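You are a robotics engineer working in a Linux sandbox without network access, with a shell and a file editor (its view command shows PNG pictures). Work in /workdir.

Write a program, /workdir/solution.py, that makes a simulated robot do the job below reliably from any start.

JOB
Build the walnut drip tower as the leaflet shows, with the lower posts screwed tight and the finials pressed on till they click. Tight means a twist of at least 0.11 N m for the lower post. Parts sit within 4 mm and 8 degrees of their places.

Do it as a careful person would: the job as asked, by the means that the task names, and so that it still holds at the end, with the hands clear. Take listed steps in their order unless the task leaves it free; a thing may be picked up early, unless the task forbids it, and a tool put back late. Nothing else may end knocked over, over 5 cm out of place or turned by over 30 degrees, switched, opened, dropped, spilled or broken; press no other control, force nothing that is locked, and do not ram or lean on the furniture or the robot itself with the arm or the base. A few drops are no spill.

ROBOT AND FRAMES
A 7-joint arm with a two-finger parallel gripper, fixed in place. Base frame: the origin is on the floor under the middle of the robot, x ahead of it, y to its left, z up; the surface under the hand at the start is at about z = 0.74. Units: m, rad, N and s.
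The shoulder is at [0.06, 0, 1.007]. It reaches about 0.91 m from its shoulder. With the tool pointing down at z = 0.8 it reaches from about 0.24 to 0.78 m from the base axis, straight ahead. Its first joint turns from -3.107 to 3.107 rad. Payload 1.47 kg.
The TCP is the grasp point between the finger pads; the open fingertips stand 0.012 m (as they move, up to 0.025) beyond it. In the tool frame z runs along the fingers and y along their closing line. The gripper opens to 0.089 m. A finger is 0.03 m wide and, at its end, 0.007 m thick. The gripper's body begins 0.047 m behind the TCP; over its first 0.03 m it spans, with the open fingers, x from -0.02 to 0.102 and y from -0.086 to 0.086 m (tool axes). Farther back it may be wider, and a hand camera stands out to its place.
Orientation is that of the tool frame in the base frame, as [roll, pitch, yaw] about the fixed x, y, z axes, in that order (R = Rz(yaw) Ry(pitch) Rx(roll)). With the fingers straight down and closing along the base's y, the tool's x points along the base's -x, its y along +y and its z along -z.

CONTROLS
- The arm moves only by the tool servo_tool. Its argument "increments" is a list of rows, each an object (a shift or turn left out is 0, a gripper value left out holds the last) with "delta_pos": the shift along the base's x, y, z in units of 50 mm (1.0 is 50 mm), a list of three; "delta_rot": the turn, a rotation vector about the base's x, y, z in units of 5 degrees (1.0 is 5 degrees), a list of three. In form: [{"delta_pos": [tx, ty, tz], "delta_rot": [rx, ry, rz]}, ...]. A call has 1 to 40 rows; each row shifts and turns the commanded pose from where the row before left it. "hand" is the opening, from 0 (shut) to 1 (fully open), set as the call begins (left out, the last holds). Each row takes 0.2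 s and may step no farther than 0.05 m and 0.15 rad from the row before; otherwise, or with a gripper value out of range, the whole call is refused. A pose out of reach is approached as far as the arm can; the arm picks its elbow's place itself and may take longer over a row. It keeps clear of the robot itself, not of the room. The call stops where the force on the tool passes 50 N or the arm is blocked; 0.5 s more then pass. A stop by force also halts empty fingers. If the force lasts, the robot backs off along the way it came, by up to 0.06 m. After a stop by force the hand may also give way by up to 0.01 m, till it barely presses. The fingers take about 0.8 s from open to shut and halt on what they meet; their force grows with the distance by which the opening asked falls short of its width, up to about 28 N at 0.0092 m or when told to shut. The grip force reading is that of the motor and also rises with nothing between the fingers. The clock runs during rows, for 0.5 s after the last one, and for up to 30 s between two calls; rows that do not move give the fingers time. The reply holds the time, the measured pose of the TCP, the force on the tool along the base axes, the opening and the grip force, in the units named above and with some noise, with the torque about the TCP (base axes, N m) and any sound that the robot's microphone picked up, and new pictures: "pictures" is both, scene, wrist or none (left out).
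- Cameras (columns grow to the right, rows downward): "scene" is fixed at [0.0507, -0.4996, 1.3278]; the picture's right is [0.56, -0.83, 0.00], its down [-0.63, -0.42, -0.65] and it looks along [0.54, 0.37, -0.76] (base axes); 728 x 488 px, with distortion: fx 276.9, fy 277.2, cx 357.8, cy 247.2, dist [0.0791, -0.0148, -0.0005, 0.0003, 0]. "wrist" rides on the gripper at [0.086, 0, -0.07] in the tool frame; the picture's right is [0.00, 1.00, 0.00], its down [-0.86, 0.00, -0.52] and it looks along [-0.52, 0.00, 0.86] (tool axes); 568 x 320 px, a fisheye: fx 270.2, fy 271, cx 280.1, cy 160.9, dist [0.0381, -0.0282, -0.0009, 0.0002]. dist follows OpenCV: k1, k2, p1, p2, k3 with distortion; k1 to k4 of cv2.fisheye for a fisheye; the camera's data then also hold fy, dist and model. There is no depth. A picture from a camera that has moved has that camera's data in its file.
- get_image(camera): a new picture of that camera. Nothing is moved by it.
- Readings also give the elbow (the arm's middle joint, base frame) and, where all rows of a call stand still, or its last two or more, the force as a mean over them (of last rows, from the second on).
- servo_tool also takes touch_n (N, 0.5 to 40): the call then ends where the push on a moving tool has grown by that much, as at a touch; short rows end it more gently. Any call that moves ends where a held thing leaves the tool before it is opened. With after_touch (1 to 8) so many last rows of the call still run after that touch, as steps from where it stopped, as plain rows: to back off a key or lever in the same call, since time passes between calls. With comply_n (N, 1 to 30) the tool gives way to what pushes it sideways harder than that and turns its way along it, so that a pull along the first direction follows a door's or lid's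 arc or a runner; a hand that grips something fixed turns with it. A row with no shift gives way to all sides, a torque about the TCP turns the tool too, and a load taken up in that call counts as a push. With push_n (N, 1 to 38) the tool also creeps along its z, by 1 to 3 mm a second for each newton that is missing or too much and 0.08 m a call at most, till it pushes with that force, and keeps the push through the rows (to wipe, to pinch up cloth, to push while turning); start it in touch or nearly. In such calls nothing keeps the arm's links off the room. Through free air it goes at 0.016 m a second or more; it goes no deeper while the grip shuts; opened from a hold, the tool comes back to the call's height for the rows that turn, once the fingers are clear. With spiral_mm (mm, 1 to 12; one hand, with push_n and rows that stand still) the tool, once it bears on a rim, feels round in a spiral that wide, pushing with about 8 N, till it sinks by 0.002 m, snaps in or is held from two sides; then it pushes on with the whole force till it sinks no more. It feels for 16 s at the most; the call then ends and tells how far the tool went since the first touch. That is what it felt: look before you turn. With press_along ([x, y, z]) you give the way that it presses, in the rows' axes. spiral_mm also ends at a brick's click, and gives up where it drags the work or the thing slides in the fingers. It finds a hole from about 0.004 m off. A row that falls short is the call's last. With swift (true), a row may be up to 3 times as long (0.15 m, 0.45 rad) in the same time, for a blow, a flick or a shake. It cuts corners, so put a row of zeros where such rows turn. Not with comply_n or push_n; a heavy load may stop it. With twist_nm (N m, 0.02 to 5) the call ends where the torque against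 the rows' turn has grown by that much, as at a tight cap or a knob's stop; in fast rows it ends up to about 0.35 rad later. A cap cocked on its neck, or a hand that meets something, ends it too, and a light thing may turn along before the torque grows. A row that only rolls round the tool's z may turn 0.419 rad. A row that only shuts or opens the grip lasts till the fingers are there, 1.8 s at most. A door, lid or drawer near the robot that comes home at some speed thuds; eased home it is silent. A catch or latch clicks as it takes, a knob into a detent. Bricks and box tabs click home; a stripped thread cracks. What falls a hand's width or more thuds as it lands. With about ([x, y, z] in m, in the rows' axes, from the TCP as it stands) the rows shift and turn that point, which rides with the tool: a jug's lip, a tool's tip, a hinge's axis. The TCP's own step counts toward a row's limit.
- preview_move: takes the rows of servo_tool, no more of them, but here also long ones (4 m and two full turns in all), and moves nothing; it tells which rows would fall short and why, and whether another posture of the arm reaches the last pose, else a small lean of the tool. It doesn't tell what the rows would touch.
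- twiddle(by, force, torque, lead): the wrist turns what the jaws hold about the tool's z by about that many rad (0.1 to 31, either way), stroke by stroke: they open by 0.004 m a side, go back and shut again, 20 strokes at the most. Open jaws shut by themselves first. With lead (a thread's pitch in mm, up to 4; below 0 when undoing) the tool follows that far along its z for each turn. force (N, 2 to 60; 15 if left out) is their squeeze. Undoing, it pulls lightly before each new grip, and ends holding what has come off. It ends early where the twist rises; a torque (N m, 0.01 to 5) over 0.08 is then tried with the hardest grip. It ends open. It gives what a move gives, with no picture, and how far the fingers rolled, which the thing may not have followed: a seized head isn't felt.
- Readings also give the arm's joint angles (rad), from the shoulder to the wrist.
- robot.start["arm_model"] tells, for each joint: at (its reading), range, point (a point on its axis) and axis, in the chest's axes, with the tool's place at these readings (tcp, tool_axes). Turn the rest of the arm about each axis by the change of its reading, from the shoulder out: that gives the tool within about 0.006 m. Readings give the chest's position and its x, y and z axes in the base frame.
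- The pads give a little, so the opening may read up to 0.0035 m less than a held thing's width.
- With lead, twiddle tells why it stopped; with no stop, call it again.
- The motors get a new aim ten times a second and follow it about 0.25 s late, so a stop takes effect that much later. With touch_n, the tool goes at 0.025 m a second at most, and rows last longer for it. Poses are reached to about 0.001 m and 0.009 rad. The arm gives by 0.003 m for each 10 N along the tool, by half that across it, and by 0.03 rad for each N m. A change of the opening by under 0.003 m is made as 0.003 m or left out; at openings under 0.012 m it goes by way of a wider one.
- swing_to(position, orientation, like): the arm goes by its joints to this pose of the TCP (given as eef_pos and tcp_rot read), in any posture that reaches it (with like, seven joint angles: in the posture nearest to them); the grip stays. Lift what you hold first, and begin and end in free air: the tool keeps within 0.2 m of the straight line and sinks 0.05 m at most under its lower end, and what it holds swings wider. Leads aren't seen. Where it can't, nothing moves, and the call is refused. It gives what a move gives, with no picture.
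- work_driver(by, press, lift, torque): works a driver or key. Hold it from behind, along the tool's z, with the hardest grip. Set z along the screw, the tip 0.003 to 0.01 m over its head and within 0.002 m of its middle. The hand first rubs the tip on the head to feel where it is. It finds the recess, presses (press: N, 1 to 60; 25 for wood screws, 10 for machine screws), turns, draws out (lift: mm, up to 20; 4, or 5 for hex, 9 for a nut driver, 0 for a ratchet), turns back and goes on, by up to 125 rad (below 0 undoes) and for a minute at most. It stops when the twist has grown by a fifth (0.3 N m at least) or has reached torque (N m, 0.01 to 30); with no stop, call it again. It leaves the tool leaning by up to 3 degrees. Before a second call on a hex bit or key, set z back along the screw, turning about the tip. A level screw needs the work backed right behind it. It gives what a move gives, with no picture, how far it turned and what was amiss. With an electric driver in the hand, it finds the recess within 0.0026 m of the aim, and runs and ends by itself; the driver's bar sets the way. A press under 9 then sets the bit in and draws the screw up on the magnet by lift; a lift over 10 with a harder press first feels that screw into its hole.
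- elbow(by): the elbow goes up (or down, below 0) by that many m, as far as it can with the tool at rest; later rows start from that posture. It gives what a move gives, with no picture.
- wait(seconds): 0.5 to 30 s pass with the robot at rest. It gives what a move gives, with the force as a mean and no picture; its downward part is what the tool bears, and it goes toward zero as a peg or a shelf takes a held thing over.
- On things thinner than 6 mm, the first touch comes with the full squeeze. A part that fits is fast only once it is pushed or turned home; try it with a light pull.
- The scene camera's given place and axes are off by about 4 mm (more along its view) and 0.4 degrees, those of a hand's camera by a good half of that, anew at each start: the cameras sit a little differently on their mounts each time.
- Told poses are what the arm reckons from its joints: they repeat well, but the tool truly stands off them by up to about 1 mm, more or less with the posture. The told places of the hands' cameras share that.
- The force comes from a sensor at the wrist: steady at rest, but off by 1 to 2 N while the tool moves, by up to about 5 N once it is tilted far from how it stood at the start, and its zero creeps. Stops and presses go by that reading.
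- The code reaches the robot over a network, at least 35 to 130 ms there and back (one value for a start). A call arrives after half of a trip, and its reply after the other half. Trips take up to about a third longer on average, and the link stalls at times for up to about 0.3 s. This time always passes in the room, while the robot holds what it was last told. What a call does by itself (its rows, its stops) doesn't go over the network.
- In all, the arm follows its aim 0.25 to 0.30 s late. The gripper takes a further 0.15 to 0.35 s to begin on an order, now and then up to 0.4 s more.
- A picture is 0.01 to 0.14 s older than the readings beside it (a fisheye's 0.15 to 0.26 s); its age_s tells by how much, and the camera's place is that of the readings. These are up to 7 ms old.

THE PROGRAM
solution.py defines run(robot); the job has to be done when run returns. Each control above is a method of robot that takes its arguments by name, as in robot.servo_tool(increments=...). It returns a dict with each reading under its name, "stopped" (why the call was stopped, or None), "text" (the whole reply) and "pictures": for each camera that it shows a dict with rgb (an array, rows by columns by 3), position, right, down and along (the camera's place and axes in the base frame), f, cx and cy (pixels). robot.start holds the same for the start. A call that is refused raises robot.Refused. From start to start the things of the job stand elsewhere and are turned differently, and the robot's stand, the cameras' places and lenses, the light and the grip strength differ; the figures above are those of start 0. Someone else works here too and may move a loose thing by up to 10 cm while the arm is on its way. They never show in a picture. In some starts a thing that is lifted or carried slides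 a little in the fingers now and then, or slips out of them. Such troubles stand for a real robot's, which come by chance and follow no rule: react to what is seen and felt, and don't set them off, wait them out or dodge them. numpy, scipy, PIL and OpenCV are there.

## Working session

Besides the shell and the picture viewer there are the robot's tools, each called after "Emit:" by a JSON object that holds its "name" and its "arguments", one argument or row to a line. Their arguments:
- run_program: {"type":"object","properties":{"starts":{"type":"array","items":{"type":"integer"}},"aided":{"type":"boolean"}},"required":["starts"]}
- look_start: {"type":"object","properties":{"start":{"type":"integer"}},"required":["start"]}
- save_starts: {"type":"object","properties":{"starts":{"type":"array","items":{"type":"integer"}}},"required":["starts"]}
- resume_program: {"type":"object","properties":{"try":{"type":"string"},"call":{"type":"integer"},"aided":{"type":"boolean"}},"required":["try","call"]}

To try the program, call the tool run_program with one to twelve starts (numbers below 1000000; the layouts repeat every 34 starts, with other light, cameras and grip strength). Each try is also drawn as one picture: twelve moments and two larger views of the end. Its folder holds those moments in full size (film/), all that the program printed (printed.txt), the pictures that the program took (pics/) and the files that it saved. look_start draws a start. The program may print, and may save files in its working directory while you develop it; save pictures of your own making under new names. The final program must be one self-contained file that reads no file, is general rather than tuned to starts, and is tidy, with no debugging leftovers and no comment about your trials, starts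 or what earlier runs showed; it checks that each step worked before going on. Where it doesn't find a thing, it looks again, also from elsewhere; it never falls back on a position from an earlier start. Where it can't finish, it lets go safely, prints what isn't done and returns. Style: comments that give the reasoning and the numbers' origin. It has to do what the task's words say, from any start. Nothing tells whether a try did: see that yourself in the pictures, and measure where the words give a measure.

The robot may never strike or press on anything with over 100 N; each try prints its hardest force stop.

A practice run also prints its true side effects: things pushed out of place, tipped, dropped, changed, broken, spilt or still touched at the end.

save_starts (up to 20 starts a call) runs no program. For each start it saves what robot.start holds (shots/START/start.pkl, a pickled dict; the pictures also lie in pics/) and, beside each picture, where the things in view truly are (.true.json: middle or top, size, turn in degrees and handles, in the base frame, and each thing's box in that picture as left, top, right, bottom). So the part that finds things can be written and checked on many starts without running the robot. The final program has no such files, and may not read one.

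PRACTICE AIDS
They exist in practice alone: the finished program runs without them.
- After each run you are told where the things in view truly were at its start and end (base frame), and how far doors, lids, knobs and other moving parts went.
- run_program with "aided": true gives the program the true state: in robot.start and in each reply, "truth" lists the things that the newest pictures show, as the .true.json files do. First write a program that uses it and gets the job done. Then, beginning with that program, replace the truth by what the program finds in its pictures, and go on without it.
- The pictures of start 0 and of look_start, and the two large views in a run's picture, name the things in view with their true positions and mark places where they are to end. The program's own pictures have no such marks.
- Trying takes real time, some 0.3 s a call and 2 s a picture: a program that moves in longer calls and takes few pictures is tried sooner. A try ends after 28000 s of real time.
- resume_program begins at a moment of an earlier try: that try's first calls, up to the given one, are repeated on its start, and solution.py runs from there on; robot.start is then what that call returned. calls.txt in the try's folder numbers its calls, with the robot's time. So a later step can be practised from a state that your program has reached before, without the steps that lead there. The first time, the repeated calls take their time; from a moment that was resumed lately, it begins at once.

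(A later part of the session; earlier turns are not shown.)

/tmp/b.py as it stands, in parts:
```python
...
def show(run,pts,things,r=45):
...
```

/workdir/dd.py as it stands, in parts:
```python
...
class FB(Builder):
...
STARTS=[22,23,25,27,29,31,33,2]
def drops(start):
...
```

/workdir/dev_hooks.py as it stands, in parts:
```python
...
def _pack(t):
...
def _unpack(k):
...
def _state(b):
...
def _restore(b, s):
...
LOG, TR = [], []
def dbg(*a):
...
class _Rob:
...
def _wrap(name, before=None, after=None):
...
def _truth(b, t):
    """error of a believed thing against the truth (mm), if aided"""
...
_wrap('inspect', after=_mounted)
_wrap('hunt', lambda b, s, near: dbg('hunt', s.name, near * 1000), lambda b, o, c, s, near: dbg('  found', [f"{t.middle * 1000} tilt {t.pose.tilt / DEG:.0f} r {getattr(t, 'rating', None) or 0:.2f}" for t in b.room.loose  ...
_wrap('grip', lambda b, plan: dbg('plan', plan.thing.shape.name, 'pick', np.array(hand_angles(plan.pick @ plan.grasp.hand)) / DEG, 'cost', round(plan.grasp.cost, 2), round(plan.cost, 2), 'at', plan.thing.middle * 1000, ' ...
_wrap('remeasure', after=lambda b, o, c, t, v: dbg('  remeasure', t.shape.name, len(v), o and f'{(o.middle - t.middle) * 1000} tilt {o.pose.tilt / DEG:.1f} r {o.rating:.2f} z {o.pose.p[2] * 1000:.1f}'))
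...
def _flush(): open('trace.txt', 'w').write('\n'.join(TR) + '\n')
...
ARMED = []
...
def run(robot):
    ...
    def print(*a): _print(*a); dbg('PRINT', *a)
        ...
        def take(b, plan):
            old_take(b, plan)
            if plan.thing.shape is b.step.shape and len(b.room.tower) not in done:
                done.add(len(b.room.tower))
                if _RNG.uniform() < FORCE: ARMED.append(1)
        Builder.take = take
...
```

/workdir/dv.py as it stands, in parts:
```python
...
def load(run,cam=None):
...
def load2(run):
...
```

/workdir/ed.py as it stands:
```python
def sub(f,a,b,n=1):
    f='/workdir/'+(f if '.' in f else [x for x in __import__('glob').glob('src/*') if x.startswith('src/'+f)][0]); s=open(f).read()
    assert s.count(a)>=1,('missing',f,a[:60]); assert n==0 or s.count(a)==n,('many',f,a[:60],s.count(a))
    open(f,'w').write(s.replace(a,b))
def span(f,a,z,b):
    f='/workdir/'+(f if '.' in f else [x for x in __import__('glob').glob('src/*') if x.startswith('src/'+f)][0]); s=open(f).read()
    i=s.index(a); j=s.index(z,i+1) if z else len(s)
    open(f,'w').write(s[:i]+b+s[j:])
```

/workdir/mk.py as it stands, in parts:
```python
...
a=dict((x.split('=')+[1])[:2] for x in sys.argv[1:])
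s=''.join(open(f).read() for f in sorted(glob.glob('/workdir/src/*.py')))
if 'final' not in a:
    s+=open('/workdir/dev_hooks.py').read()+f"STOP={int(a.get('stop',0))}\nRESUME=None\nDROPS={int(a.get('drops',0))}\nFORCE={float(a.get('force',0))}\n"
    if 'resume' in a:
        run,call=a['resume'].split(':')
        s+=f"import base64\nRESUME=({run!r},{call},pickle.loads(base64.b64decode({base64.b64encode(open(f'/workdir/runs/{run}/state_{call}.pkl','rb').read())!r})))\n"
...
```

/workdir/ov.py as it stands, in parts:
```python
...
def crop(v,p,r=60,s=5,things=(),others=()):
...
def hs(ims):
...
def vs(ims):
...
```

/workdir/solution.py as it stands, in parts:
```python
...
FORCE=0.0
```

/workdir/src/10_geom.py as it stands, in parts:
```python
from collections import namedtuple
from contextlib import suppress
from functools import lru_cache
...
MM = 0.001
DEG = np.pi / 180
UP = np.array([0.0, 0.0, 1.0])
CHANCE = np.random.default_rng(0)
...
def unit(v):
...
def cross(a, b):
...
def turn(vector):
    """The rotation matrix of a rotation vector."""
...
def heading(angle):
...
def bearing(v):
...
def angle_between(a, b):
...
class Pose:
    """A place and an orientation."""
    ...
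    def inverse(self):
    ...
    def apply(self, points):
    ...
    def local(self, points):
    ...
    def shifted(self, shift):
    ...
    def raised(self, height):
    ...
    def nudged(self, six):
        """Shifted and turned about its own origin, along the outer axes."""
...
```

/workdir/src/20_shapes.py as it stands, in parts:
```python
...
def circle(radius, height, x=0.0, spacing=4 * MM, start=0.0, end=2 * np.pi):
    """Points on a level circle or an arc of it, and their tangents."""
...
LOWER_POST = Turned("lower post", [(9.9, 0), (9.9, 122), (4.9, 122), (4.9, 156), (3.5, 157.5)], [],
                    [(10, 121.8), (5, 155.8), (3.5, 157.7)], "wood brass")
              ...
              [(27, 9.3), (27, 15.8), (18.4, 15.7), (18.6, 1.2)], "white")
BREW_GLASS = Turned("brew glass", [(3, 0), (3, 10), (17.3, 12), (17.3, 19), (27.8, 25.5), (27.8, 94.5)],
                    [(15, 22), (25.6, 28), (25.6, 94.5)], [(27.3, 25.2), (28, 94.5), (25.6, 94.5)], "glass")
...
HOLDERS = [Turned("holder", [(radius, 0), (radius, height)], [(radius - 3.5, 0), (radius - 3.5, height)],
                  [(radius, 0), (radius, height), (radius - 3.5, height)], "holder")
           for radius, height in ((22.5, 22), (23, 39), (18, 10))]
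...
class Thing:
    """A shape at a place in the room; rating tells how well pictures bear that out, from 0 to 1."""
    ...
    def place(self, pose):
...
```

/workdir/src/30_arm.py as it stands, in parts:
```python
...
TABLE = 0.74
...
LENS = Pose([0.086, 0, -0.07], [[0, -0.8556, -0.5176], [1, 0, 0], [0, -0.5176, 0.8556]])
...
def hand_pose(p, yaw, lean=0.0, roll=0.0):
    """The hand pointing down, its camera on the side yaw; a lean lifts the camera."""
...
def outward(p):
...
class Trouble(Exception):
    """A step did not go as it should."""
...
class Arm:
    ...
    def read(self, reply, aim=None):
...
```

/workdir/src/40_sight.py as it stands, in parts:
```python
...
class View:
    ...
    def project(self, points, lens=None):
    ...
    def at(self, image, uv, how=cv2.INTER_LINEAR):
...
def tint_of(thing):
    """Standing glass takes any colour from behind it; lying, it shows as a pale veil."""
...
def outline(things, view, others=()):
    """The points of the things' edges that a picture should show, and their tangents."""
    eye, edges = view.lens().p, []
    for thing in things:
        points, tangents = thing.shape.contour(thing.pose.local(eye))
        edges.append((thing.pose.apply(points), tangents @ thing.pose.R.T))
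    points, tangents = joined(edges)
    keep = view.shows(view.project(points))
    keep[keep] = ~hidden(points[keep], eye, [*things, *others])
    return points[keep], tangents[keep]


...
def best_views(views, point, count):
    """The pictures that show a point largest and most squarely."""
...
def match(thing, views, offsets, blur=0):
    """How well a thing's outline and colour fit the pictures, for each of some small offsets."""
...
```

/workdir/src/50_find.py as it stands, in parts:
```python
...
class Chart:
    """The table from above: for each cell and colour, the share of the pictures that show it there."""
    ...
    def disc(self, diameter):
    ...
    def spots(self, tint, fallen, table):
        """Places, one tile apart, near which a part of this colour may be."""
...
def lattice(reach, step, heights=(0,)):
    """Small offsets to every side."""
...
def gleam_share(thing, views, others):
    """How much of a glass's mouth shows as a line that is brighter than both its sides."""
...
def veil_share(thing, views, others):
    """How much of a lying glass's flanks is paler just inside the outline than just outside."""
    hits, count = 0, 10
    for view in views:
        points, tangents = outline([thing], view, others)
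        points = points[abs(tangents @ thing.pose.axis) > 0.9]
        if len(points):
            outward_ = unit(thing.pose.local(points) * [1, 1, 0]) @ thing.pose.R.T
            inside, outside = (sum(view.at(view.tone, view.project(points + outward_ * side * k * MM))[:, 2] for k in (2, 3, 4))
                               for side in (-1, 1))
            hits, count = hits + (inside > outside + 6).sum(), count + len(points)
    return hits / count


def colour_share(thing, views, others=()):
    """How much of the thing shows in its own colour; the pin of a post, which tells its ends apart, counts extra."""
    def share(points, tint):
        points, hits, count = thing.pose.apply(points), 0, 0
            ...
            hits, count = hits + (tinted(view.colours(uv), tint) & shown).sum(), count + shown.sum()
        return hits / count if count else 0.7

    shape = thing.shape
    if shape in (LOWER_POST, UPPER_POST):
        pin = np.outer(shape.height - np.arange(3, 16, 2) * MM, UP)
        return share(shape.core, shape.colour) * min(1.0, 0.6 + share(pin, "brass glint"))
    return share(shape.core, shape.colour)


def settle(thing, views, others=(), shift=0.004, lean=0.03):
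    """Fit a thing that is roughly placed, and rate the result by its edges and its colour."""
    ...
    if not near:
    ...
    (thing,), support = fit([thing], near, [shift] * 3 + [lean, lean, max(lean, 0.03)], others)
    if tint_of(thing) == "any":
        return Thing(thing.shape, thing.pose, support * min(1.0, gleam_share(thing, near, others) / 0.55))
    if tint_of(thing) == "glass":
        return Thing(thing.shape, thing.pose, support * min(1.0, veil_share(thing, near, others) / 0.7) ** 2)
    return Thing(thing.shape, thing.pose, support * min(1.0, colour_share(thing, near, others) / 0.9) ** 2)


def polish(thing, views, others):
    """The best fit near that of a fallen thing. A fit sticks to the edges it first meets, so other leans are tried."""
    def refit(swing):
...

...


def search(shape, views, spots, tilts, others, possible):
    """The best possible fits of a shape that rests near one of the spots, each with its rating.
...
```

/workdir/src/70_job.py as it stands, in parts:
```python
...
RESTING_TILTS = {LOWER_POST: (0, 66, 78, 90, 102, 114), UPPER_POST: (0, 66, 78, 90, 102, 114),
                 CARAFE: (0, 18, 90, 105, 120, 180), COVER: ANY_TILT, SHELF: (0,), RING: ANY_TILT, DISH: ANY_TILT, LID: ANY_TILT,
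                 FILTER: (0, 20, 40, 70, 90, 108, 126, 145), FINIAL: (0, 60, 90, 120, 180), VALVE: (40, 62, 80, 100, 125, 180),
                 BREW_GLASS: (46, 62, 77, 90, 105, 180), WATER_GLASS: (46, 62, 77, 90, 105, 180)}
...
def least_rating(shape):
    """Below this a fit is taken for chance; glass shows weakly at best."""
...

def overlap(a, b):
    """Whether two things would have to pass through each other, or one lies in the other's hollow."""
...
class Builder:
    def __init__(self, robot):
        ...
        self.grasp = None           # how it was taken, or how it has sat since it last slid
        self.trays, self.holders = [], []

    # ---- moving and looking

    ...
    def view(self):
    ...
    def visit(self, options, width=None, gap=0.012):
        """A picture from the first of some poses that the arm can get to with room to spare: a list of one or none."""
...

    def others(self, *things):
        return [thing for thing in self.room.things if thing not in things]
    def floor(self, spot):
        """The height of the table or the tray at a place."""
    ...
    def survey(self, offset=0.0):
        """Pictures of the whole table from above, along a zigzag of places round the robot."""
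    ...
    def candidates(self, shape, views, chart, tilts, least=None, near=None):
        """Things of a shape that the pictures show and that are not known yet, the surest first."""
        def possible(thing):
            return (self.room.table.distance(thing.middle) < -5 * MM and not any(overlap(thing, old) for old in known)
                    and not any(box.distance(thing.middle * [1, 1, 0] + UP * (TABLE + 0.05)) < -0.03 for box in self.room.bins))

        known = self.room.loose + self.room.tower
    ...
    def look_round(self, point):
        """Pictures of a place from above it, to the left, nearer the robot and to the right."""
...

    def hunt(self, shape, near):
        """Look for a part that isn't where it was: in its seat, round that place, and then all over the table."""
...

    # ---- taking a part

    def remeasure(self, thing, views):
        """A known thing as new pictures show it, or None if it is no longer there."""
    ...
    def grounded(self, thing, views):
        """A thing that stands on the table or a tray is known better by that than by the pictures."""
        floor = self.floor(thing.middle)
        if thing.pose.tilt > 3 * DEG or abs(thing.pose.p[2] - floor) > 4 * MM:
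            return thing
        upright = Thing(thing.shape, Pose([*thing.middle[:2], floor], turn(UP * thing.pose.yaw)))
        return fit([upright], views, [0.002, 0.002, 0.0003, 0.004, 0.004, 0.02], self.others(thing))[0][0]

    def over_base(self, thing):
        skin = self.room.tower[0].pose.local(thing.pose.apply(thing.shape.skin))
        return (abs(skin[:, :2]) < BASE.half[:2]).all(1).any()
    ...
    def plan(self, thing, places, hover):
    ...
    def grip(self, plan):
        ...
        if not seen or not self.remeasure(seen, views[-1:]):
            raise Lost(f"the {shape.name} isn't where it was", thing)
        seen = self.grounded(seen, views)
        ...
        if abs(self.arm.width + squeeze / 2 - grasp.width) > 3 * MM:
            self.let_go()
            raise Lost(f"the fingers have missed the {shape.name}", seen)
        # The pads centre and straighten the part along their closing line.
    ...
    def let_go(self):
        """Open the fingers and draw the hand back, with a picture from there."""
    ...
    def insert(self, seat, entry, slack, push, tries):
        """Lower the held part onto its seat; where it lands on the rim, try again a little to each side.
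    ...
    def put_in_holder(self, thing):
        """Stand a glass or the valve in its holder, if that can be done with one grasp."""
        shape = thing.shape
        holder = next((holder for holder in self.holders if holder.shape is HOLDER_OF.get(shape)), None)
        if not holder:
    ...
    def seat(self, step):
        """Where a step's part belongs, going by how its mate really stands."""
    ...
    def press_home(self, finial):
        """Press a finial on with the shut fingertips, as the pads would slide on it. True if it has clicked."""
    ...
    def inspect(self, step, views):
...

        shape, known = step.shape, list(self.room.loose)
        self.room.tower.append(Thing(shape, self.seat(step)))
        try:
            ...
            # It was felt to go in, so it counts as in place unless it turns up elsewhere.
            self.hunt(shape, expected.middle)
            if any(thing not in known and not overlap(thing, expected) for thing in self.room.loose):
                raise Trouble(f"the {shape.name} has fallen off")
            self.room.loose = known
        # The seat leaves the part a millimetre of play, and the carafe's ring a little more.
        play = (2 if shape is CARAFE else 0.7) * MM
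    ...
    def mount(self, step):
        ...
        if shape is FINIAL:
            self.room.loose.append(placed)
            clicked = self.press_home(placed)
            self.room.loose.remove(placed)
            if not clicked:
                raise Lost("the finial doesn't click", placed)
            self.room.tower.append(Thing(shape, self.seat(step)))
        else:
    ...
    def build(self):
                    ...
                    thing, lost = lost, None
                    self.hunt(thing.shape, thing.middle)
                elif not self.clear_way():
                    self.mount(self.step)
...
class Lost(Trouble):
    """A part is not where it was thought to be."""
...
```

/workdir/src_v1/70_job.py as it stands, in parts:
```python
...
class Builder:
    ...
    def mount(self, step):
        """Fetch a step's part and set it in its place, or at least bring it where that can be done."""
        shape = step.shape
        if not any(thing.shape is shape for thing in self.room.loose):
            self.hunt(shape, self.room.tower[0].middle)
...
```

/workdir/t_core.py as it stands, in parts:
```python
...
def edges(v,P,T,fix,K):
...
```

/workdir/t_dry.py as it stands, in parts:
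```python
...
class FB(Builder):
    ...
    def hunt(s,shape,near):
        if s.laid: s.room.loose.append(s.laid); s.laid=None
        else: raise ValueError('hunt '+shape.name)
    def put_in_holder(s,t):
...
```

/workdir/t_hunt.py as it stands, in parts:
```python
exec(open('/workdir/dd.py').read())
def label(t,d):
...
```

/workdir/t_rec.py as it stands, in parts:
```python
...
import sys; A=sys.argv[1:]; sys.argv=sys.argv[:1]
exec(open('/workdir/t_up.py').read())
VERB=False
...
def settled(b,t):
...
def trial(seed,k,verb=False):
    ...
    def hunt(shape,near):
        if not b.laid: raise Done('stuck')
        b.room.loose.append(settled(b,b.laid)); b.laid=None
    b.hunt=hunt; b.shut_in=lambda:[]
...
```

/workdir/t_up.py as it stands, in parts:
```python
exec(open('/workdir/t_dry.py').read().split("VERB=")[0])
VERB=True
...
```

```bash
cd /workdir; cat > /tmp/e.py <<'EOF'
import sys; sys.path.insert(0,'/workdir')
from ed import *
span('50','def polish(','def search(','''def footing(thing, others):
    """How likely a pose is: 1 where the thing just touches something, less where it floats, 0 where it is sunk in."""
    skin = thing.pose.apply(thing.shape.skin)
    # Things without a colour are modelled only roughly: they may bear a part, but don't rule it out.
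    gap = min([skin[:, 2].min() - TABLE] + [max(other.distance(skin).min(), -1 if other.shape.colour else 0) for other in others])
    return 0.8 + 0.2 * np.exp(-(gap / 0.004) ** 2) if gap > 0 else np.exp(-(gap / 0.007) ** 2)


def polish(thing, views, others):
    """The best fit near that of a fallen thing. A fit sticks to the edges it first meets, so other leans are tried."""
    def refit(swing, lean=0.12):
        middle = Pose(best.middle)
        guess = Thing(thing.shape, middle.nudged(np.r_[0, 0, 0, swing]) @ middle.inverse() @ best.pose)
        offsets = lattice(0.008, 0.002, np.arange(-8, 9, 4) * MM)
        guess.place(guess.pose.shifted(offsets[match(guess, near, offsets, 1).argmax()]))
        return rated(guess, lean)

    def rated(guess, lean):
        guess = settle(guess, views, others, 0.003, lean)
        return Thing(guess.shape, guess.pose, guess.rating * footing(guess, others))

    best, near = rated(thing, 0.12), best_views(views, thing.middle, 4)
    if not near:
        return best
    for _ in range(4):
        step = min(0.007 / thing.shape.bound, 0.4)
        across = heading(bearing(best.pose.axis) + np.pi / 2)
        swings = [axis * side * step for axis in (across, cross(across, best.pose.axis)) for side in (-1, 1)]
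        swings += [0 * UP] + [axis * np.pi for axis in (across, UP) if thing.shape.round]
        better = max(map(refit, swings), key=lambda trial: trial.rating)
        best, gain = max(best, better, key=lambda trial: trial.rating), better.rating - best.rating
        if gain < 0.01:
            break
    # If standing or lying flat fits about as well, that is the likelier.
    flat = refit(heading(bearing(best.pose.axis) + np.pi / 2) * (np.pi / 2 * round(best.pose.tilt * 2 / np.pi) - best.pose.tilt), 0.004)
    return flat if flat.rating > 0.95 * best.rating else best


''')
sub('50','''            outward_ = unit(thing.pose.local(points) * [1, 1, 0]) @ thing.pose.R.T
            inside, outside = (sum(view.at(view.tone, view.project(points + outward_ * side * k * MM))[:, 2] for k in (2, 3, 4))
                               for side in (-1, 1))''','''            out = unit(thing.pose.local(points) * [1, 1, 0]) @ thing.pose.R.T * MM
            inside, outside = (sum(view.at(view.tone, view.project(points + out * side * k))[:, 2] for k in (2, 3, 4))
                               for side in (-1, 1))''')
sub('50','''        return hits / count if count else 0.7

''','''        return hits / count if count else 0.0

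''')
sub('50','''        return share(shape.core, shape.colour) * min(1.0, 0.6 + share(pin, "brass glint"))''','''        return share(shape.core, shape.colour) * min(1.0, 0.6 + share(pin, "brass glint") + 0.3 * (thing.pose.tilt < 0.1))''')
sub('50','return hits / count if count else 0.0','return hits / count if count else 0.7 * (tint == shape.colour)')
sub('50','''    shape = thing.shape
    if shape in (LOWER_POST''','''    shape = thing.shape
    if shape in (LOWER_POST''')

span('70','    def hunt(self','    # ---- taking a part','''    def look_close(self, thing):
        """Slanting pictures of a thing from three sides, as near as there is room."""
        views = []
        self.room.loose.append(thing)
        try:
            for side in (-2.0, 0.0, 2.0):
                options = []
                for distance, lean, spin in product((0.19, 0.23, 0.28), (-0.2, 0.1, 0.45, 0.8), (0, 0.5, -0.5)):
                    hand = hand_pose([0, 0, 0], outward(thing.middle) + side + spin, lean)
                    options.append(hand.shifted(thing.middle - (hand @ LENS).apply(UP * distance)))
                views += self.visit(options, 0.0, 0.02)
        finally:
            self.room.loose.remove(thing)
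        return views

    def track_down(self, shape, views, near=None):
        """What is most like a missing part in some pictures, as a close look shows it; its rating may be 0."""
        def tempered(thing):
            misses = sum(old.shape is shape and np.linalg.norm(old.middle - thing.middle) < 0.015 for old in self.misses)
            return Thing(shape, thing.pose, thing.rating * 0.75 ** misses)

        chart = Chart(views)
        found = [thing for tilts in ((), RESTING_TILTS[shape]) for thing in self.candidates(shape, views, chart, tilts, near=near)]
        if views and self.step.shape is shape:
            found += filter(None, [self.remeasure(Thing(shape, self.seat(self.step)), views)])
        found = sorted(map(tempered, found), key=lambda thing: -thing.rating)
        checked = [Thing(shape, Pose([0, 0, 0]))]
        while found and len(checked) <= 3 and not sure(checked[-1]):
            alike = [thing for thing in found if overlap(thing, found[0])]
            found = [thing for thing in found if thing not in alike]
            close = self.look_close(alike[0])
            fits = [polish(thing, close + views * (len(close) < 3), self.others()) for thing in alike]
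            checked.append(tempered(max(fits, key=lambda thing: thing.rating)))
        return max(checked, key=lambda thing: thing.rating)

    def hunt(self, shape, near):
        """Look for a part that isn't where it was: round that place, and then all over the table."""
        views = self.look_round(near)
        for thing in list(self.room.loose):
            # A part that fell may have hit others.
            if np.linalg.norm((thing.middle - near)[:2]) < 0.16 and not self.remeasure(thing, views):
                self.room.loose.remove(thing)
                moved = self.track_down(thing.shape, views, thing.middle)
                self.room.loose.append(moved if sure(moved) else thing)
        best = self.track_down(shape, views, near)
        if not sure(best):
            best = max(best, self.track_down(shape, self.survey(CHANCE.uniform(0, 15))), key=lambda thing: thing.rating)
        return best

''')
sub('70','''def overlap(a, b):''','''def sure(thing):
    """Whether a fit to close pictures is beyond doubt."""
    return thing.rating > 2 * least_rating(thing.shape)


def overlap(a, b):''')
sub('70','''        self.trays, self.holders = [], []
''','''        self.trays, self.holders = [], []
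        self.misses = []            # where parts were reached for in vain
''')
sub('70','''            raise Lost(f"the {shape.name} isn't where it was", thing)''','''            self.misses.append(thing)
            raise Lost(f"the {shape.name} isn't where it was", thing)''')
sub('70','''            self.let_go()
            raise Lost(f"the fingers have missed''','''            self.misses.append(seen)
            self.let_go()
            raise Lost(f"the fingers have missed''')
sub('70','''        shape, known = step.shape, list(self.room.loose)
        self.room.tower.append''','''        shape = step.shape
        self.room.tower.append''')
sub('70','''            self.hunt(shape, expected.middle)
            if any(thing not in known and not overlap(thing, expected) for thing in self.room.loose):
                raise Trouble(f"the {shape.name} has fallen off")
            self.room.loose = known
''','''            self.room.loose.append(expected)
            try:
                found = self.hunt(shape, expected.middle)
            finally:
                self.room.loose.remove(expected)
            if sure(found):
                self.room.loose.append(found)
                raise Trouble(f"the {shape.name} has fallen off")
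''')
sub('70','''                    self.hunt(thing.shape, thing.middle)
''','''                    found = self.hunt(thing.shape, thing.middle)
                    self.room.loose += [found] * int(found.rating > 0.6 * least_rating(found.shape))
''')
span('70','''        floor = self.floor(thing.middle)
        if thing.pose.tilt > 3''','''        upright = Thing''','''        floor = self.floor(thing.middle)
        skin = thing.pose.apply(thing.shape.skin)
        lowest = skin[skin[:, 2].argmin()]
        if thing.pose.tilt > 3 * DEG and abs(self.floor(lowest) - lowest[2]) < 2.5 * MM:
            return Thing(thing.shape, thing.pose.raised(self.floor(lowest) - lowest[2]))
        if thing.pose.tilt > 3 * DEG or abs(thing.pose.p[2] - floor) > 4 * MM:
            return thing
''')
sub('70','A thing that stands on the table or a tray','A thing that rests on the table or a tray')
# dev hooks
span('dev_hooks.py',"_wrap('hunt'","_wrap('grip'",'''def _desc(b, t): return f"{t.middle * 1000} tilt {t.pose.tilt / DEG:.0f} r {t.rating:.2f} {_truth(b, t) or 'NOT TRUE'}"
_wrap('hunt', lambda b, s, near: dbg('hunt', s.name, near * 1000, 'cpu', round(time.process_time())), lambda b, o, c, s, near: dbg('  FOUND', _desc(b, o), 'cpu', round(time.process_time())))
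_wrap('look_close', lambda b, t: (pickle.dump((_pack(t), _state(b), len(LOG)), open(f'close_{_R.n}.pkl', 'wb')), _flush()), lambda b, o, c, t: dbg('  close', len(o), t.shape.name, _desc(b, t)))
_wrap('track_down', after=lambda b, o, c, *a: dbg('  tracked', o.shape.name, _desc(b, o)))
_wrap('nudge', after=lambda b, o, c, t: dbg('  nudge', t.shape.name, o))
_wrap('set_down', lambda b, p: dbg('  set down at tilt', round(p[0].tilt / DEG)))
''')
sub('dev_hooks.py','''            if plan.thing.shape is b.step.shape and len(b.room.tower) not in done:
                done.add(len(b.room.tower))
                if _RNG.uniform() < FORCE: ARMED.append(1)''','''            if plan.thing.shape is b.step.shape and len(b.room.tower) not in done:
                done.add(len(b.room.tower))
                if _RNG.uniform() < FORCE and len(b.room.tower) >= FROM: ARMED.append(1)''')
sub('mk.py',"""FORCE={float(a.get('force',0))}\\n""","""FORCE={float(a.get('force',0))}\\nFROM={int(a.get('from',0))}\\n""")
sub('t_dry.py','''        if s.laid: s.room.loose.append(s.laid); s.laid=None
        else: raise ValueError('hunt '+shape.name)''','''        if s.laid: t=s.laid; s.laid=None; t.rating=1; return t
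        else: raise ValueError('hunt '+shape.name)''')
sub('t_rec.py','''b.room.loose.append(settled(b,b.laid)); b.laid=None''','''t=settled(b,b.laid); b.laid=None; t.rating=1; return t''')
EOF
python3 /tmp/e.py; cat t_stock.py; grep -n "def hunt" -A16 src/70_job.py | head -5
```

```text
"""replay take_stock on logged pictures; saves stock/START.pkl"""
exec(open('/workdir/dv.py').read())
import os; os.makedirs('/workdir/stock',exist_ok=True)
class FB(Builder):
    def __init__(s,cam): s.room,s.camera,s.held,s.trays,s.holders=Room(),cam,None,[],[]
class Dummy:
    def __getattr__(s,k): return lambda *a,**k: None
for run in sys.argv[1:]:
    cam,V=load2(run); T=[]; start=int(run.split('start')[1])
    for v in V[:16]:
        for t in v.truth or []:
            if not any(u['name']==t['name'] and np.linalg.norm(np.subtract(u['centre'],t['centre']))<.01 for u in T): T.append(t)
    S=[v for v in V if 'survey<take_stock' in v.tag]; C=[v for v in V if 'calibrate' in v.tag]; t0=time.time()
    b=FB(cam); b.arm=Dummy(); b.arm.pose=S[0].hand; b.robot=Dummy(); b.robot.start={'pictures':{'scene':json.load(open(f'/workdir/runs/{run}/pics/000_scene.json'))}}
    b.survey=lambda **k: S; cam.fix=np.zeros(6); cam.gain=np.ones(3,'f')
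    b.free=lambda *a: bool(C); b.go=lambda *a: C.pop(0)
    b.take_stock()
    pickle.dump(_state(b),open(f'/workdir/stock/{start}.pkl','wb'))
    def lab(th):
        d=[np.linalg.norm(th.middle-t['centre']) for t in T if NAMES.get(t['name'],FINIAL if 'finial' in t['name'] else 0) is th.shape]
        return '' if not d or min(d)<.006 or (th.shape in (LOWER_POST,FINIAL) and len(d)<2) else f'!{min(d)*1000:.0f}'
    print(run,round(time.time()-t0),'s',(b.room.table.shape.half[:2]*2000).round(),[round(float(t.rating),2) for t in b.holders],len(b.trays),len(b.room.loose))
    print('   ',' '.join(f"{t.shape.name[:7]} {t.rating:.2f}{lab(t)}"+(f" T{t.pose.tilt/DEG:.0f}" if t.pose.tilt>.06 else '') for t in b.room.loose))
289:    def hunt(self, shape, near):
290-        """Look for a part that isn't where it was: round that place, and then all over the table."""
291-        views = self.look_round(near)
292-        for thing in list(self.room.loose):
293-            # A part that fell may have hit others.
```

```bash
cd /workdir; cat > /tmp/e.py <<'EOF'
import sys; sys.path.insert(0,'/workdir')
from ed import *
sub('70','''            self.room.loose.append(expected)
            try:
                found = self.hunt(shape, expected.middle)
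            finally:
                self.room.loose.remove(expected)
            if sure(found):
''','''            with self.minding(expected):
                found = self.hunt(shape, expected.middle)
            if sure(found) and not overlap(found, expected):
''')
span('70','''        views = []
        self.room.loose.append(thing)
        try:''','    def track_down','''        views = []
        for side in (-2.0, 0.0, 2.0):
            hands = [(hand_pose([0, 0, 0], outward(thing.middle) + side + spin, lean), distance)
                     for distance, lean, spin in product((0.19, 0.23, 0.28), (-0.2, 0.1, 0.45, 0.8), (0, 0.5, -0.5))]
            with self.minding(thing):
                views += self.visit([hand.shifted(thing.middle - (hand @ LENS).apply(UP * distance))
                                     for hand, distance in hands], 0.0, 0.02)
        return views

''')
sub('70','''    def others(self''','''    @contextmanager
    def minding(self, thing):
        """Keep clear of a thing for a while, whether or not it is really there."""
        self.room.fixtures.append(thing)
        try:
            yield
        finally:
            self.room.fixtures.remove(thing)

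    def others(self''')
sub('70','''            self.room.loose.append(placed)
            clicked = self.press_home(placed)
            self.room.loose.remove(placed)
            if not clicked:
                raise Lost("the finial doesn't click", placed)
''','''            with self.minding(placed):
                if not self.press_home(placed):
                    raise Lost("the finial doesn't click", placed)
''')
sub('10','from contextlib import suppress','from contextlib import contextmanager, suppress')
sub('t_stock.py',"b.free=lambda *a: bool(C); b.go=lambda *a: C.pop(0)","b.visit=lambda *a: [C.pop(0)] if C else []")
EOF
python3 /tmp/e.py; ls runs | grep -E "^01[5-8]|^02" | tr '\n' ' '
```

```text
015_start0 015_start13 015_start19 015_start21 015_start3 015_start6 016_start0 016_start1 016_start15 016_start16 016_start18 016_start24 016_start26 016_start28 016_start3 016_start32 017_start10 017_start11 017_start12 017_start13 017_start14 017_start2 017_start4 017_start5 017_start6 017_start7 017_start8 017_start9 018_start1 018_start11 018_start15 018_start16 018_start17 018_start19 018_start20 018_start21 018_start26 018_start30 020_start11 021_start2 021_start22 021_start23 021_start25 021_start27 021_start29 021_start31 021_start33 022_start2 022_start22 022_start23 022_start25 022_start27 022_start29 022_start31 022_start33 
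```

```bash
cd /workdir; export OMP_NUM_THREADS=1; (timeout 570 python3 -u t_stock.py 018_start11 018_start19 018_start20 018_start15 017_start13 > /tmp/r1.txt 2>&1 & timeout 570 python3 -u t_stock.py 018_start21 018_start17 018_start30 016_start18 016_start0 > /tmp/r2.txt 2>&1; wait); cat /tmp/r1.txt /tmp/r2.txt | cut -c1-330
```

```text
018_start11 127 s [ 510. 1307.] [0.68, 0.59, 0.35] 2 18
    shelf 0.85 shelf 0.81 seat ri 0.76 seat ri 0.75 lid 0.64 carafe  0.80 shower  0.69 stone f 0.59 lower p 0.49 lower p 0.47 upper p 0.60 upper p 0.59 drip va 0.55 T180 finial 0.66 finial 0.63 brew gl 0.62 carafe 0.57 water g 0.54
018_start19 279 s [ 511. 1303.] [0.62] 2 18
    shelf 0.80 shelf 0.79 seat ri 0.75 seat ri 0.73 lid 0.62 carafe  0.74 shower  0.63 stone f 0.61 lower p 0.59 lower p 0.56 upper p 0.62 upper p 0.58 drip va 0.56 finial 0.62 finial 0.34 water g 0.51 carafe 0.45 brew gl 0.16!519
018_start20 114 s [ 508. 1301.] [0.63, 0.61, 0.48] 2 18
    shelf 0.81 shelf 0.76 seat ri 0.74 seat ri 0.70 lid 0.64 carafe  0.73 shower  0.66 stone f 0.62 lower p 0.58 lower p 0.50 upper p 0.63 upper p 0.56 drip va 0.48 T84 finial 0.63 finial 0.42 water g 0.49 carafe 0.48 brew gl 0.24!642 T4
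018_start21 239 s [ 509. 1313.] [0.6, 0.47] 2 18
    shelf 0.78 shelf 0.76 seat ri 0.72 seat ri 0.66 lid 0.59 carafe  0.70 shower  0.55 stone f 0.56 lower p 0.47 lower p 0.46 upper p 0.56 upper p 0.52 drip va 0.63 finial 0.64 finial 0.56 carafe 0.50 water g 0.44 brew gl 0.27 T63
018_start17 114 s [ 513. 1320.] [0.45, 0.63, 0.52] 2 18
    shelf 0.84 shelf 0.83 seat ri 0.73 seat ri 0.71 lid 0.65 carafe  0.73 shower  0.67 stone f 0.65 lower p 0.61 lower p 0.61 upper p 0.68 upper p 0.62 drip va 0.49 T76 finial 0.65 finial 0.65 brew gl 0.60 carafe 0.55 water g 0.55
018_start30 120 s [ 510. 1305.] [0.62, 0.56] 2 18
    shelf 0.79 shelf 0.79 seat ri 0.74 seat ri 0.73 lid 0.61 carafe  0.74 shower  0.67 stone f 0.64 lower p 0.57 lower p 0.52 upper p 0.62 upper p 0.58 drip va 0.37 T83 finial 0.56 finial 0.42 water g 0.52 brew gl 0.50 carafe 0.46
```

```bash
cd /workdir; export OMP_NUM_THREADS=1; cat ov.py | head -40; cat > /tmp/g.py <<'EOF'
exec(open('/workdir/dd.py').read())
# gather lying glass cases: (name, shape, truth, survey views, other views, state)
import copy
G=[]
for run in ['016_start18','018_start19','018_start20','018_start21','015_start19','015_start21']:
    cam,V=load2(run)
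    u=[t for v in V for t in v.truth or [] if t['name']=='brew glass']
    print(run,u[0],[ (i,v.tag[:22]) for i,v in enumerate(V) if any(t['name']=='brew glass' and np.linalg.norm(np.subtract(t['centre'],u[0]['centre']))<.005 for t in v.truth or []) and ('holder' in v.tag or 'grip' in v.tag or 'take<' in v.tag)][:12])
EOF
python3 /tmp/g.py | cut -c1-700
```

```text
exec(open('/workdir/dv.py').read())
def crop(v,p,r=60,s=5,things=(),others=()):
    uv=v.project(np.array([p]))[0]
    im=big(v,s)
    if things:
        im2=im.copy()
        pts,_=outline(list(things),v,others); dots(im2,v.project(pts),s,(0,0,255),1)
    x,y=int(uv[0]*s),int(uv[1]*s); R=r*s
    def c(im):
        im=np.pad(im,((R,R),(R,R),(0,0))); 
        return im[max(y,0):max(y,0)+2*R,max(x,0):max(x,0)+2*R]
    return c(im2) if things else c(im)
def hs(ims):
    H=max(i.shape[0] for i in ims)
    return np.hstack([np.pad(i,((0,H-i.shape[0]),(0,4),(0,0))) for i in ims])
def vs(ims):
    H=max(i.shape[1] for i in ims)
    return np.vstack([np.pad(i,((0,4),(0,H-i.shape[1]),(0,0))) for i in ims])
def plane(v,o,u,w,ur,vr,res,tick=0.005,gain=1):
    U=np.arange(ur[0],ur[1],res);W=np.arange(vr[1],vr[0],-res)
    P=np.asarray(o)+U[None,:,None]*np.asarray(u)+W[:,None,None]*np.asarray(w)
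    m=v.project(P).astype(np.float32)
    im=cv2.remap(v.picture['rgb'][...,::-1].copy(),m[...,0],m[...,1],cv2.INTER_CUBIC)
    im=np.clip(im*float(gain),0,255).astype(np.uint8)
    o2=im.copy()
    for t in np.arange(np.ceil(ur[0]/tick),ur[1]/tick):
        x=int(round((t*tick-ur[0])/res)); cv2.line(o2,(x,0),(x,im.shape[0]),(0,0,255) if t==0 else (255,255,0),1)
        if t%2==0:
            for q in (im,o2): cv2.putText(q,str(int(round(t*tick*1000))),(x+1,10),0,.35,(0,0,255))
    for t in np.arange(np.ceil(vr[0]/tick),vr[1]/tick):
        y=int(round((vr[1]-t*tick)/res)); cv2.line(o2,(0,y),(im.shape[1],y),(0,0,255) if t==0 else (255,255,0),1)
        if t%2==0:
            for q in (im,o2): cv2.putText(q,str(int(round(t*tick*1000))),(0,y-1),0,.35,(0,0,255))
    return cv2.addWeighted(im,.8,o2,.2,0)
def side(v,o,w,h0,h1,res,axis=(0,0,1),**k):
    a=np.array(axis,float); u=unit(np.cross(np.array(o)-v.lens().p,a))
    return plane(v,o,u,a,(-w,w),(h0,h1),res,**k)
def top(v,o,w,res,h=None,**k): return plane(v,o,[1,0,0],[0,1,0],(-w,w),(-(h or w),h or w),res,**k)
016_start18 {'name': 'brew glass', 'centre': [0.404, 0.274, 0.776], 'size': [0.056, 0.056, 0.094], 'yaw': -143.0, 'tilt': 46, 'foot_top_z': [0.72, 0.833]} []
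018_start19 {'name': 'brew glass', 'centre': [0.452, -0.194, 0.768], 'size': [0.056, 0.056, 0.094], 'yaw': 164.0, 'tilt': 90, 'foot_top_z': [0.732, 0.804]} [(15, 'side_view<grip<take<mo'), (16, 'grip<take<mount<<modul'), (17, 'take<mount<<module><_r'), (21, 'side_view<grip<take<mo'), (22, 'grip<take<mount<<modul')]
018_start20 {'name': 'brew glass', 'centre': [0.563, -0.091, 0.775], 'size': [0.056, 0.056, 0.094], 'yaw': -176.0, 'tilt': 51, 'foot_top_z': [0.715, 0.835]} [(14, 'side_view<grip<take<pu'), (15, 'grip<take<put_in_holde')]
018_start21 {'name': 'brew glass', 'centre': [0.398, 0.384, 0.774], 'size': [0.056, 0.056, 0.094], 'yaw': -18.0, 'tilt': 63, 'foot_top_z': [0.723, 0.825]} [(15, 'side_view<grip<take<pu'), (16, 'grip<take<put_in_holde')]Traceback (most recent call last):
  File "/tmp/g.py", line 6, in <module>
    cam,V=load2(run)
          ~~~~~^^^^^
  File "<string>", line 27, in load2
FileNotFoundError: [Errno 2] No such file or directory: '/workdir/runs/015_start19/log.pkl'
```

```bash
cd /workdir; export OMP_NUM_THREADS=1; cat > /tmp/g.py <<'EOF'
exec(open('/workdir/dd.py').read())
G=[]
for run in ['016_start18','018_start19','018_start20','018_start21']:
    cam,V=load2(run)
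    u=[t for v in V for t in v.truth or [] if t['name']=='brew glass'][0]
    b=FB(cam); _restore(b,V[15].state)
    G.append((run,BREW_GLASS,u,[v for v in V if 'survey' in v.tag][:11],b))
for s in STARTS:
    for d in drops(s):
        if d['shape'].colour=='glass' and d['u'] and d['u']['centre'][2]>.7 and d['u']['tilt']>20: G.append((d['name'],d['shape'],d['u'],d['V'],d['b']))
rows=[];OUT=[]
for name,sh,u,V,b in G:
    c=np.array(u['centre']); near=best_views(V,c,4)
    oth=[t for t in b.room.things if np.linalg.norm(t.middle-c)>.03 or t.shape.colour!='glass']
    best=max(((match(t,near,lattice(.003,.001),1).max(),t) for y in np.arange(0,6.28,.05) for R in [turn(UP*y)@turn([0,u['tilt']*DEG,0])] for t in [Thing(sh,Pose(c-R@sh.middle,R))]),key=lambda p:p[0])[1]
    t=settle(best,V,oth,.002,.03); print(name,u['tilt'],round(t.pose.tilt/DEG),(t.middle-c)*1000,round(t.rating,2),'veil',round(veil_share(t,near,oth),2),'col',round(colour_share(t,near,oth),2),'gleam',round(gleam_share(t,near,oth),2),len(near))
    rows.append(hs([crop(v,c,42,3) for v in near[:3]]+[crop(near[0],c,42,3,[t],oth)])); OUT.append((name,_pack(t)))
pickle.dump(OUT,open('/workdir/glass_true.pkl','wb'))
cv2.imwrite('/workdir/v/a.png',vs(rows))
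EOF
python3 /tmp/g.py | cut -c1-200
```

```text
016_start18 46 46 [-1.61 -0.19  1.06] 0.32 veil 0.7 col 0.92 gleam 0.28 4
018_start19 90 90 [ 0.77 -0.24  1.14] 0.25 veil 0.8 col 0.91 gleam 0.06 4
018_start20 51 51 [0.82 0.16 0.47] 0.34 veil 0.79 col 0.91 gleam 0.23 4
018_start21 63 63 [-1.66 -0.27  0.23] 0.27 veil 0.85 col 0.87 gleam 0.17 4
22.1 87 86 [-0.06 -0.75  0.07] 0.26 veil 0.91 col 0.67 gleam 0.05 3
29.3 90 90 [-1.31  0.02 -0.3 ] 0.24 veil 0.85 col 0.99 gleam 0.05 3
31.6 90 89 [-0.26  0.18 -0.04] 0.32 veil 0.86 col 0.94 gleam 0.01 3
```

View /workdir/v/a.png

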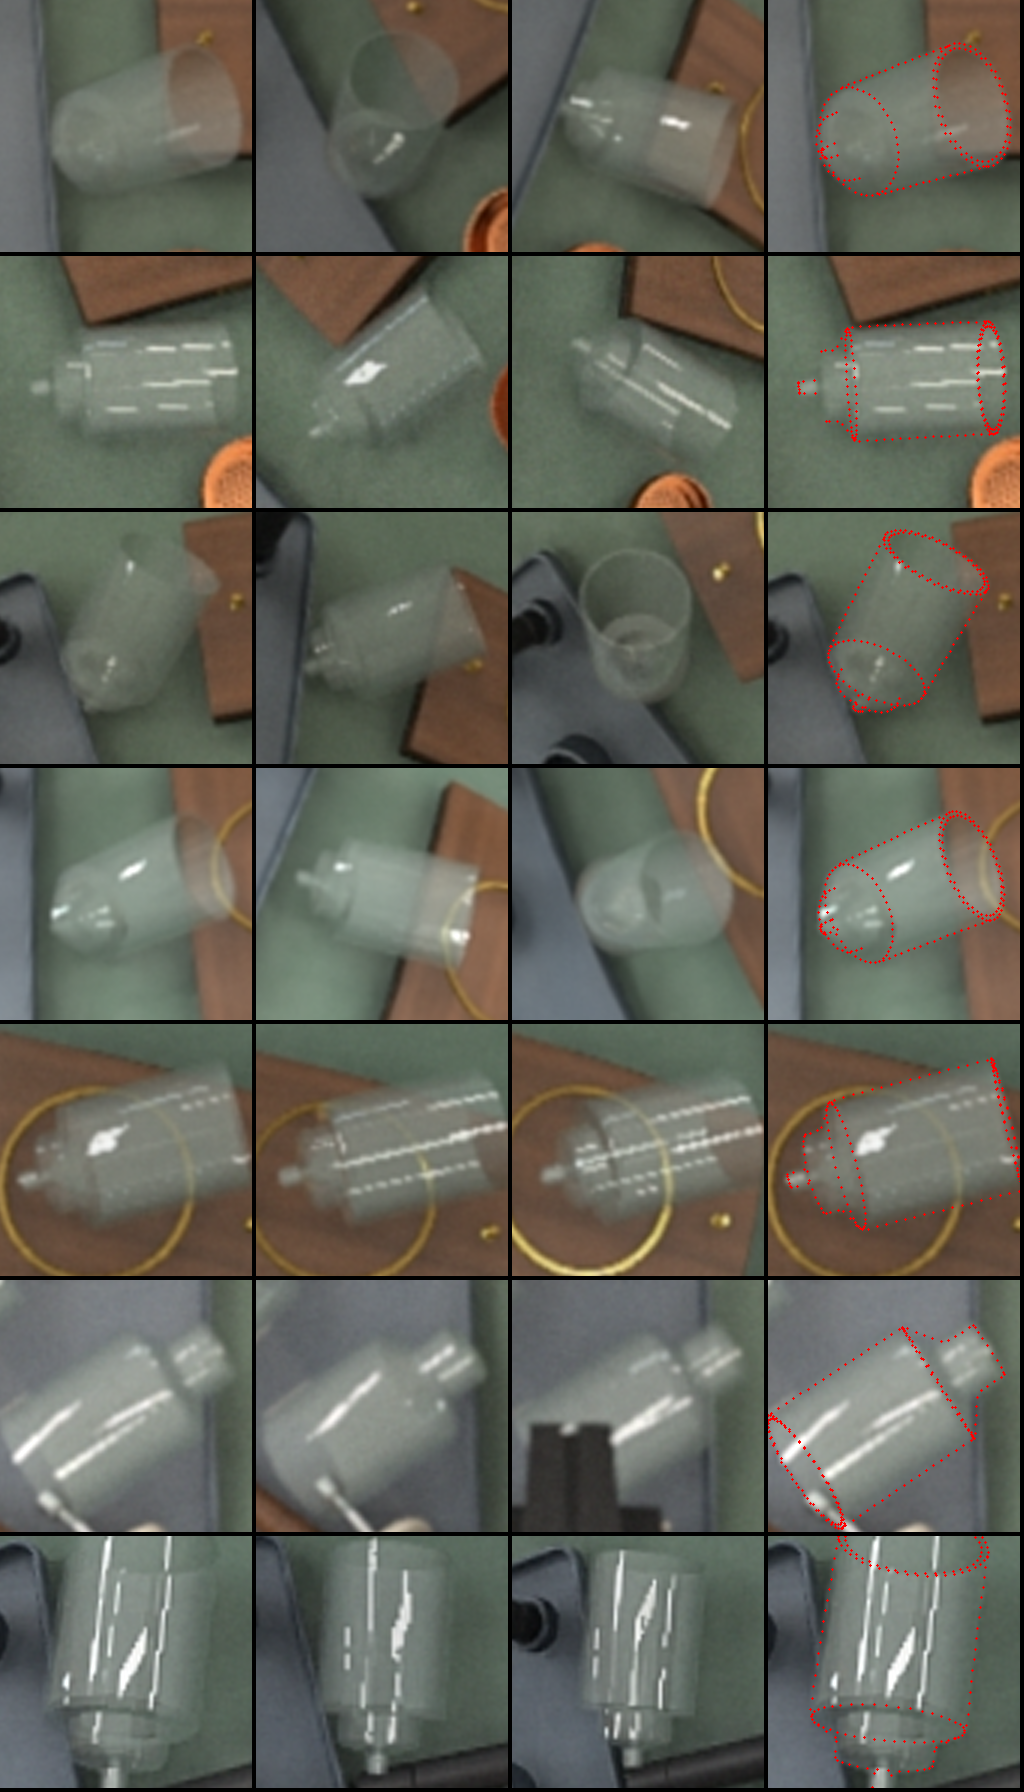

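```bash
cd /workdir; cat > /tmp/e.py <<'EOF'
import sys; sys.path.insert(0,'/workdir')
from ed import *
sub('40','''        edges.append((thing.pose.apply(points), tangents @ thing.pose.R.T))
''','''        if tint_of(thing) == "glass":
            # Of a lying glass, only the edges on the near side and on the near end show.
            facing = unit(thing.pose.local(eye) - points) * (points - thing.shape.middle)
            near = (facing[:, :2].sum(1) > -0.15 * np.hypot(*points.T[:2])) | (facing[:, 2] > 0)
            points, tangents = points[near], tangents[near]
        edges.append((thing.pose.apply(points), tangents @ thing.pose.R.T))
''')
sub('50','''    if tint_of(thing) == "any":
        return Thing(thing.shape, thing.pose, support * min(1.0, gleam_share(thing, near, others) / 0.55))
    if tint_of(thing) == "glass":
        return Thing(thing.shape, thing.pose, support * min(1.0, veil_share(thing, near, others) / 0.7) ** 2)
    return''','''    if tint_of(thing) == "any":
        return Thing(thing.shape, thing.pose, support * min(1.0, gleam_share(thing, near, others) / 0.55))
    if tint_of(thing) == "glass":
        support *= min(1.0, veil_share(thing, near, others) / 0.75) ** 2
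        return Thing(thing.shape, thing.pose, support * min(1.0, colour_share(thing, near, others) / 0.65))
    return''')
sub('70','''            return (self.room.table.distance(thing.middle) < -5 * MM and not any(overlap(thing, old) for old in known)
''','''            return (self.room.table.distance(thing.middle) < -5 * MM
                    and (shape in HOLDERS or not any(overlap(thing, old) for old in known))
''')
EOF
python3 /tmp/e.py; cat > /tmp/g2.py <<'EOF'
exec(open('/tmp/g.py').read().split('rows=[]')[0].replace("G=[]","G=[]"))
TR=dict(pickle.load(open('/workdir/glass_true.pkl','rb')))
for name,sh,u,V,b in G[int(sys.argv[1])::2]:
    c=np.array(u['centre']); tr=_unpack(TR[name]); t0=time.time()
    b.room.loose=[t for t in b.room.loose if np.linalg.norm(t.middle-c)>.03 or t.shape.colour!='glass']
    ch=Chart(V); r0=settle(tr,V,b.room.things,.002,.03).rating
    out=b.candidates(sh,V,ch,RESTING_TILTS[sh],.05); 
    print(name,'true',round(r0,2),len(ch.spots('glass',True,b.room.table)),round(time.time()-t0),'s',' | '.join(f"{t.rating:.2f} d{np.linalg.norm(t.middle-c)*1000:.0f} a{angle_between(t.pose.axis,tr.pose.axis)/DEG:.0f}" for t in out),flush=True)
EOF
export OMP_NUM_THREADS=1; timeout 570 python3 /tmp/g2.py 0 > /tmp/r1.txt 2>&1 & timeout 570 python3 /tmp/g2.py 1 > /tmp/r2.txt 2>&1; wait; cat /tmp/r1.txt /tmp/r2.txt
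```

```text
Traceback (most recent call last):
  File "/tmp/g2.py", line 7, in <module>
    out=b.candidates(sh,V,ch,RESTING_TILTS[sh],.05);
  File "/workdir/src/70_job.py", line 227, in candidates
    spots = [np.r_[spot[:2], self.floor(spot) + 0.005 * (shape is SHELF)] for spot in chart.spots(shape.colour, bool(tilts), self.room.table)]
                                                                                      ~~~~~~~~~~~^^^^^^^^^^^^^^^^^^^^^^^^^^^^^^^^^^^^^^^^^^^^
  File "/workdir/src/50_find.py", line 72, in spots
    area = table.distance(self.points) < 0
           ^^^^^^^^^^^^^^
AttributeError: 'NoneType' object has no attribute 'distance'
018_start19 true 0.26 230 197 s 0.25 d2 a0 | 0.16 d32 a52
018_start21 true 0.27 195 169 s 0.27 d2 a0 | 0.10 d276 a33
29.3 true 0.26 208 136 s 0.26 d2 a1
```

```bash
cd /workdir; export OMP_NUM_THREADS=1; cat > /tmp/g3.py <<'EOF'
exec(open('/tmp/g.py').read().split('rows=[]')[0])
ims=[]
for name,sh,u,V,b in G:
    ch=Chart(V); c=((np.array(u['centre'])-ch.CORNER)[:2]/ch.CELL).astype(int)
    g=(ch.share['glass']*255).astype(np.uint8); op=cv2.morphologyEx(g,cv2.MORPH_OPEN,ch.disc(.02))
    im=np.dstack([(op>.35*255)*np.uint8(255),g,g]).copy(); cv2.circle(im,(int(c[1]),int(c[0])),25,(0,0,255),1); ims.append(im[130:400,50:600])
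    print(name,op[c[0]-10:c[0]+10,c[1]-10:c[1]+10].max()/255)
cv2.imwrite('/workdir/v/a.png',vs([hs(ims[k:k+2]) for k in range(0,7,2)]))
EOF
python3 /tmp/g3.py
```

```text
016_start18 0.996078431372549
018_start19 0.996078431372549
018_start20 0.996078431372549
018_start21 0.9215686274509803
22.1 0.996078431372549
29.3 0.996078431372549
31.6 0.996078431372549
```

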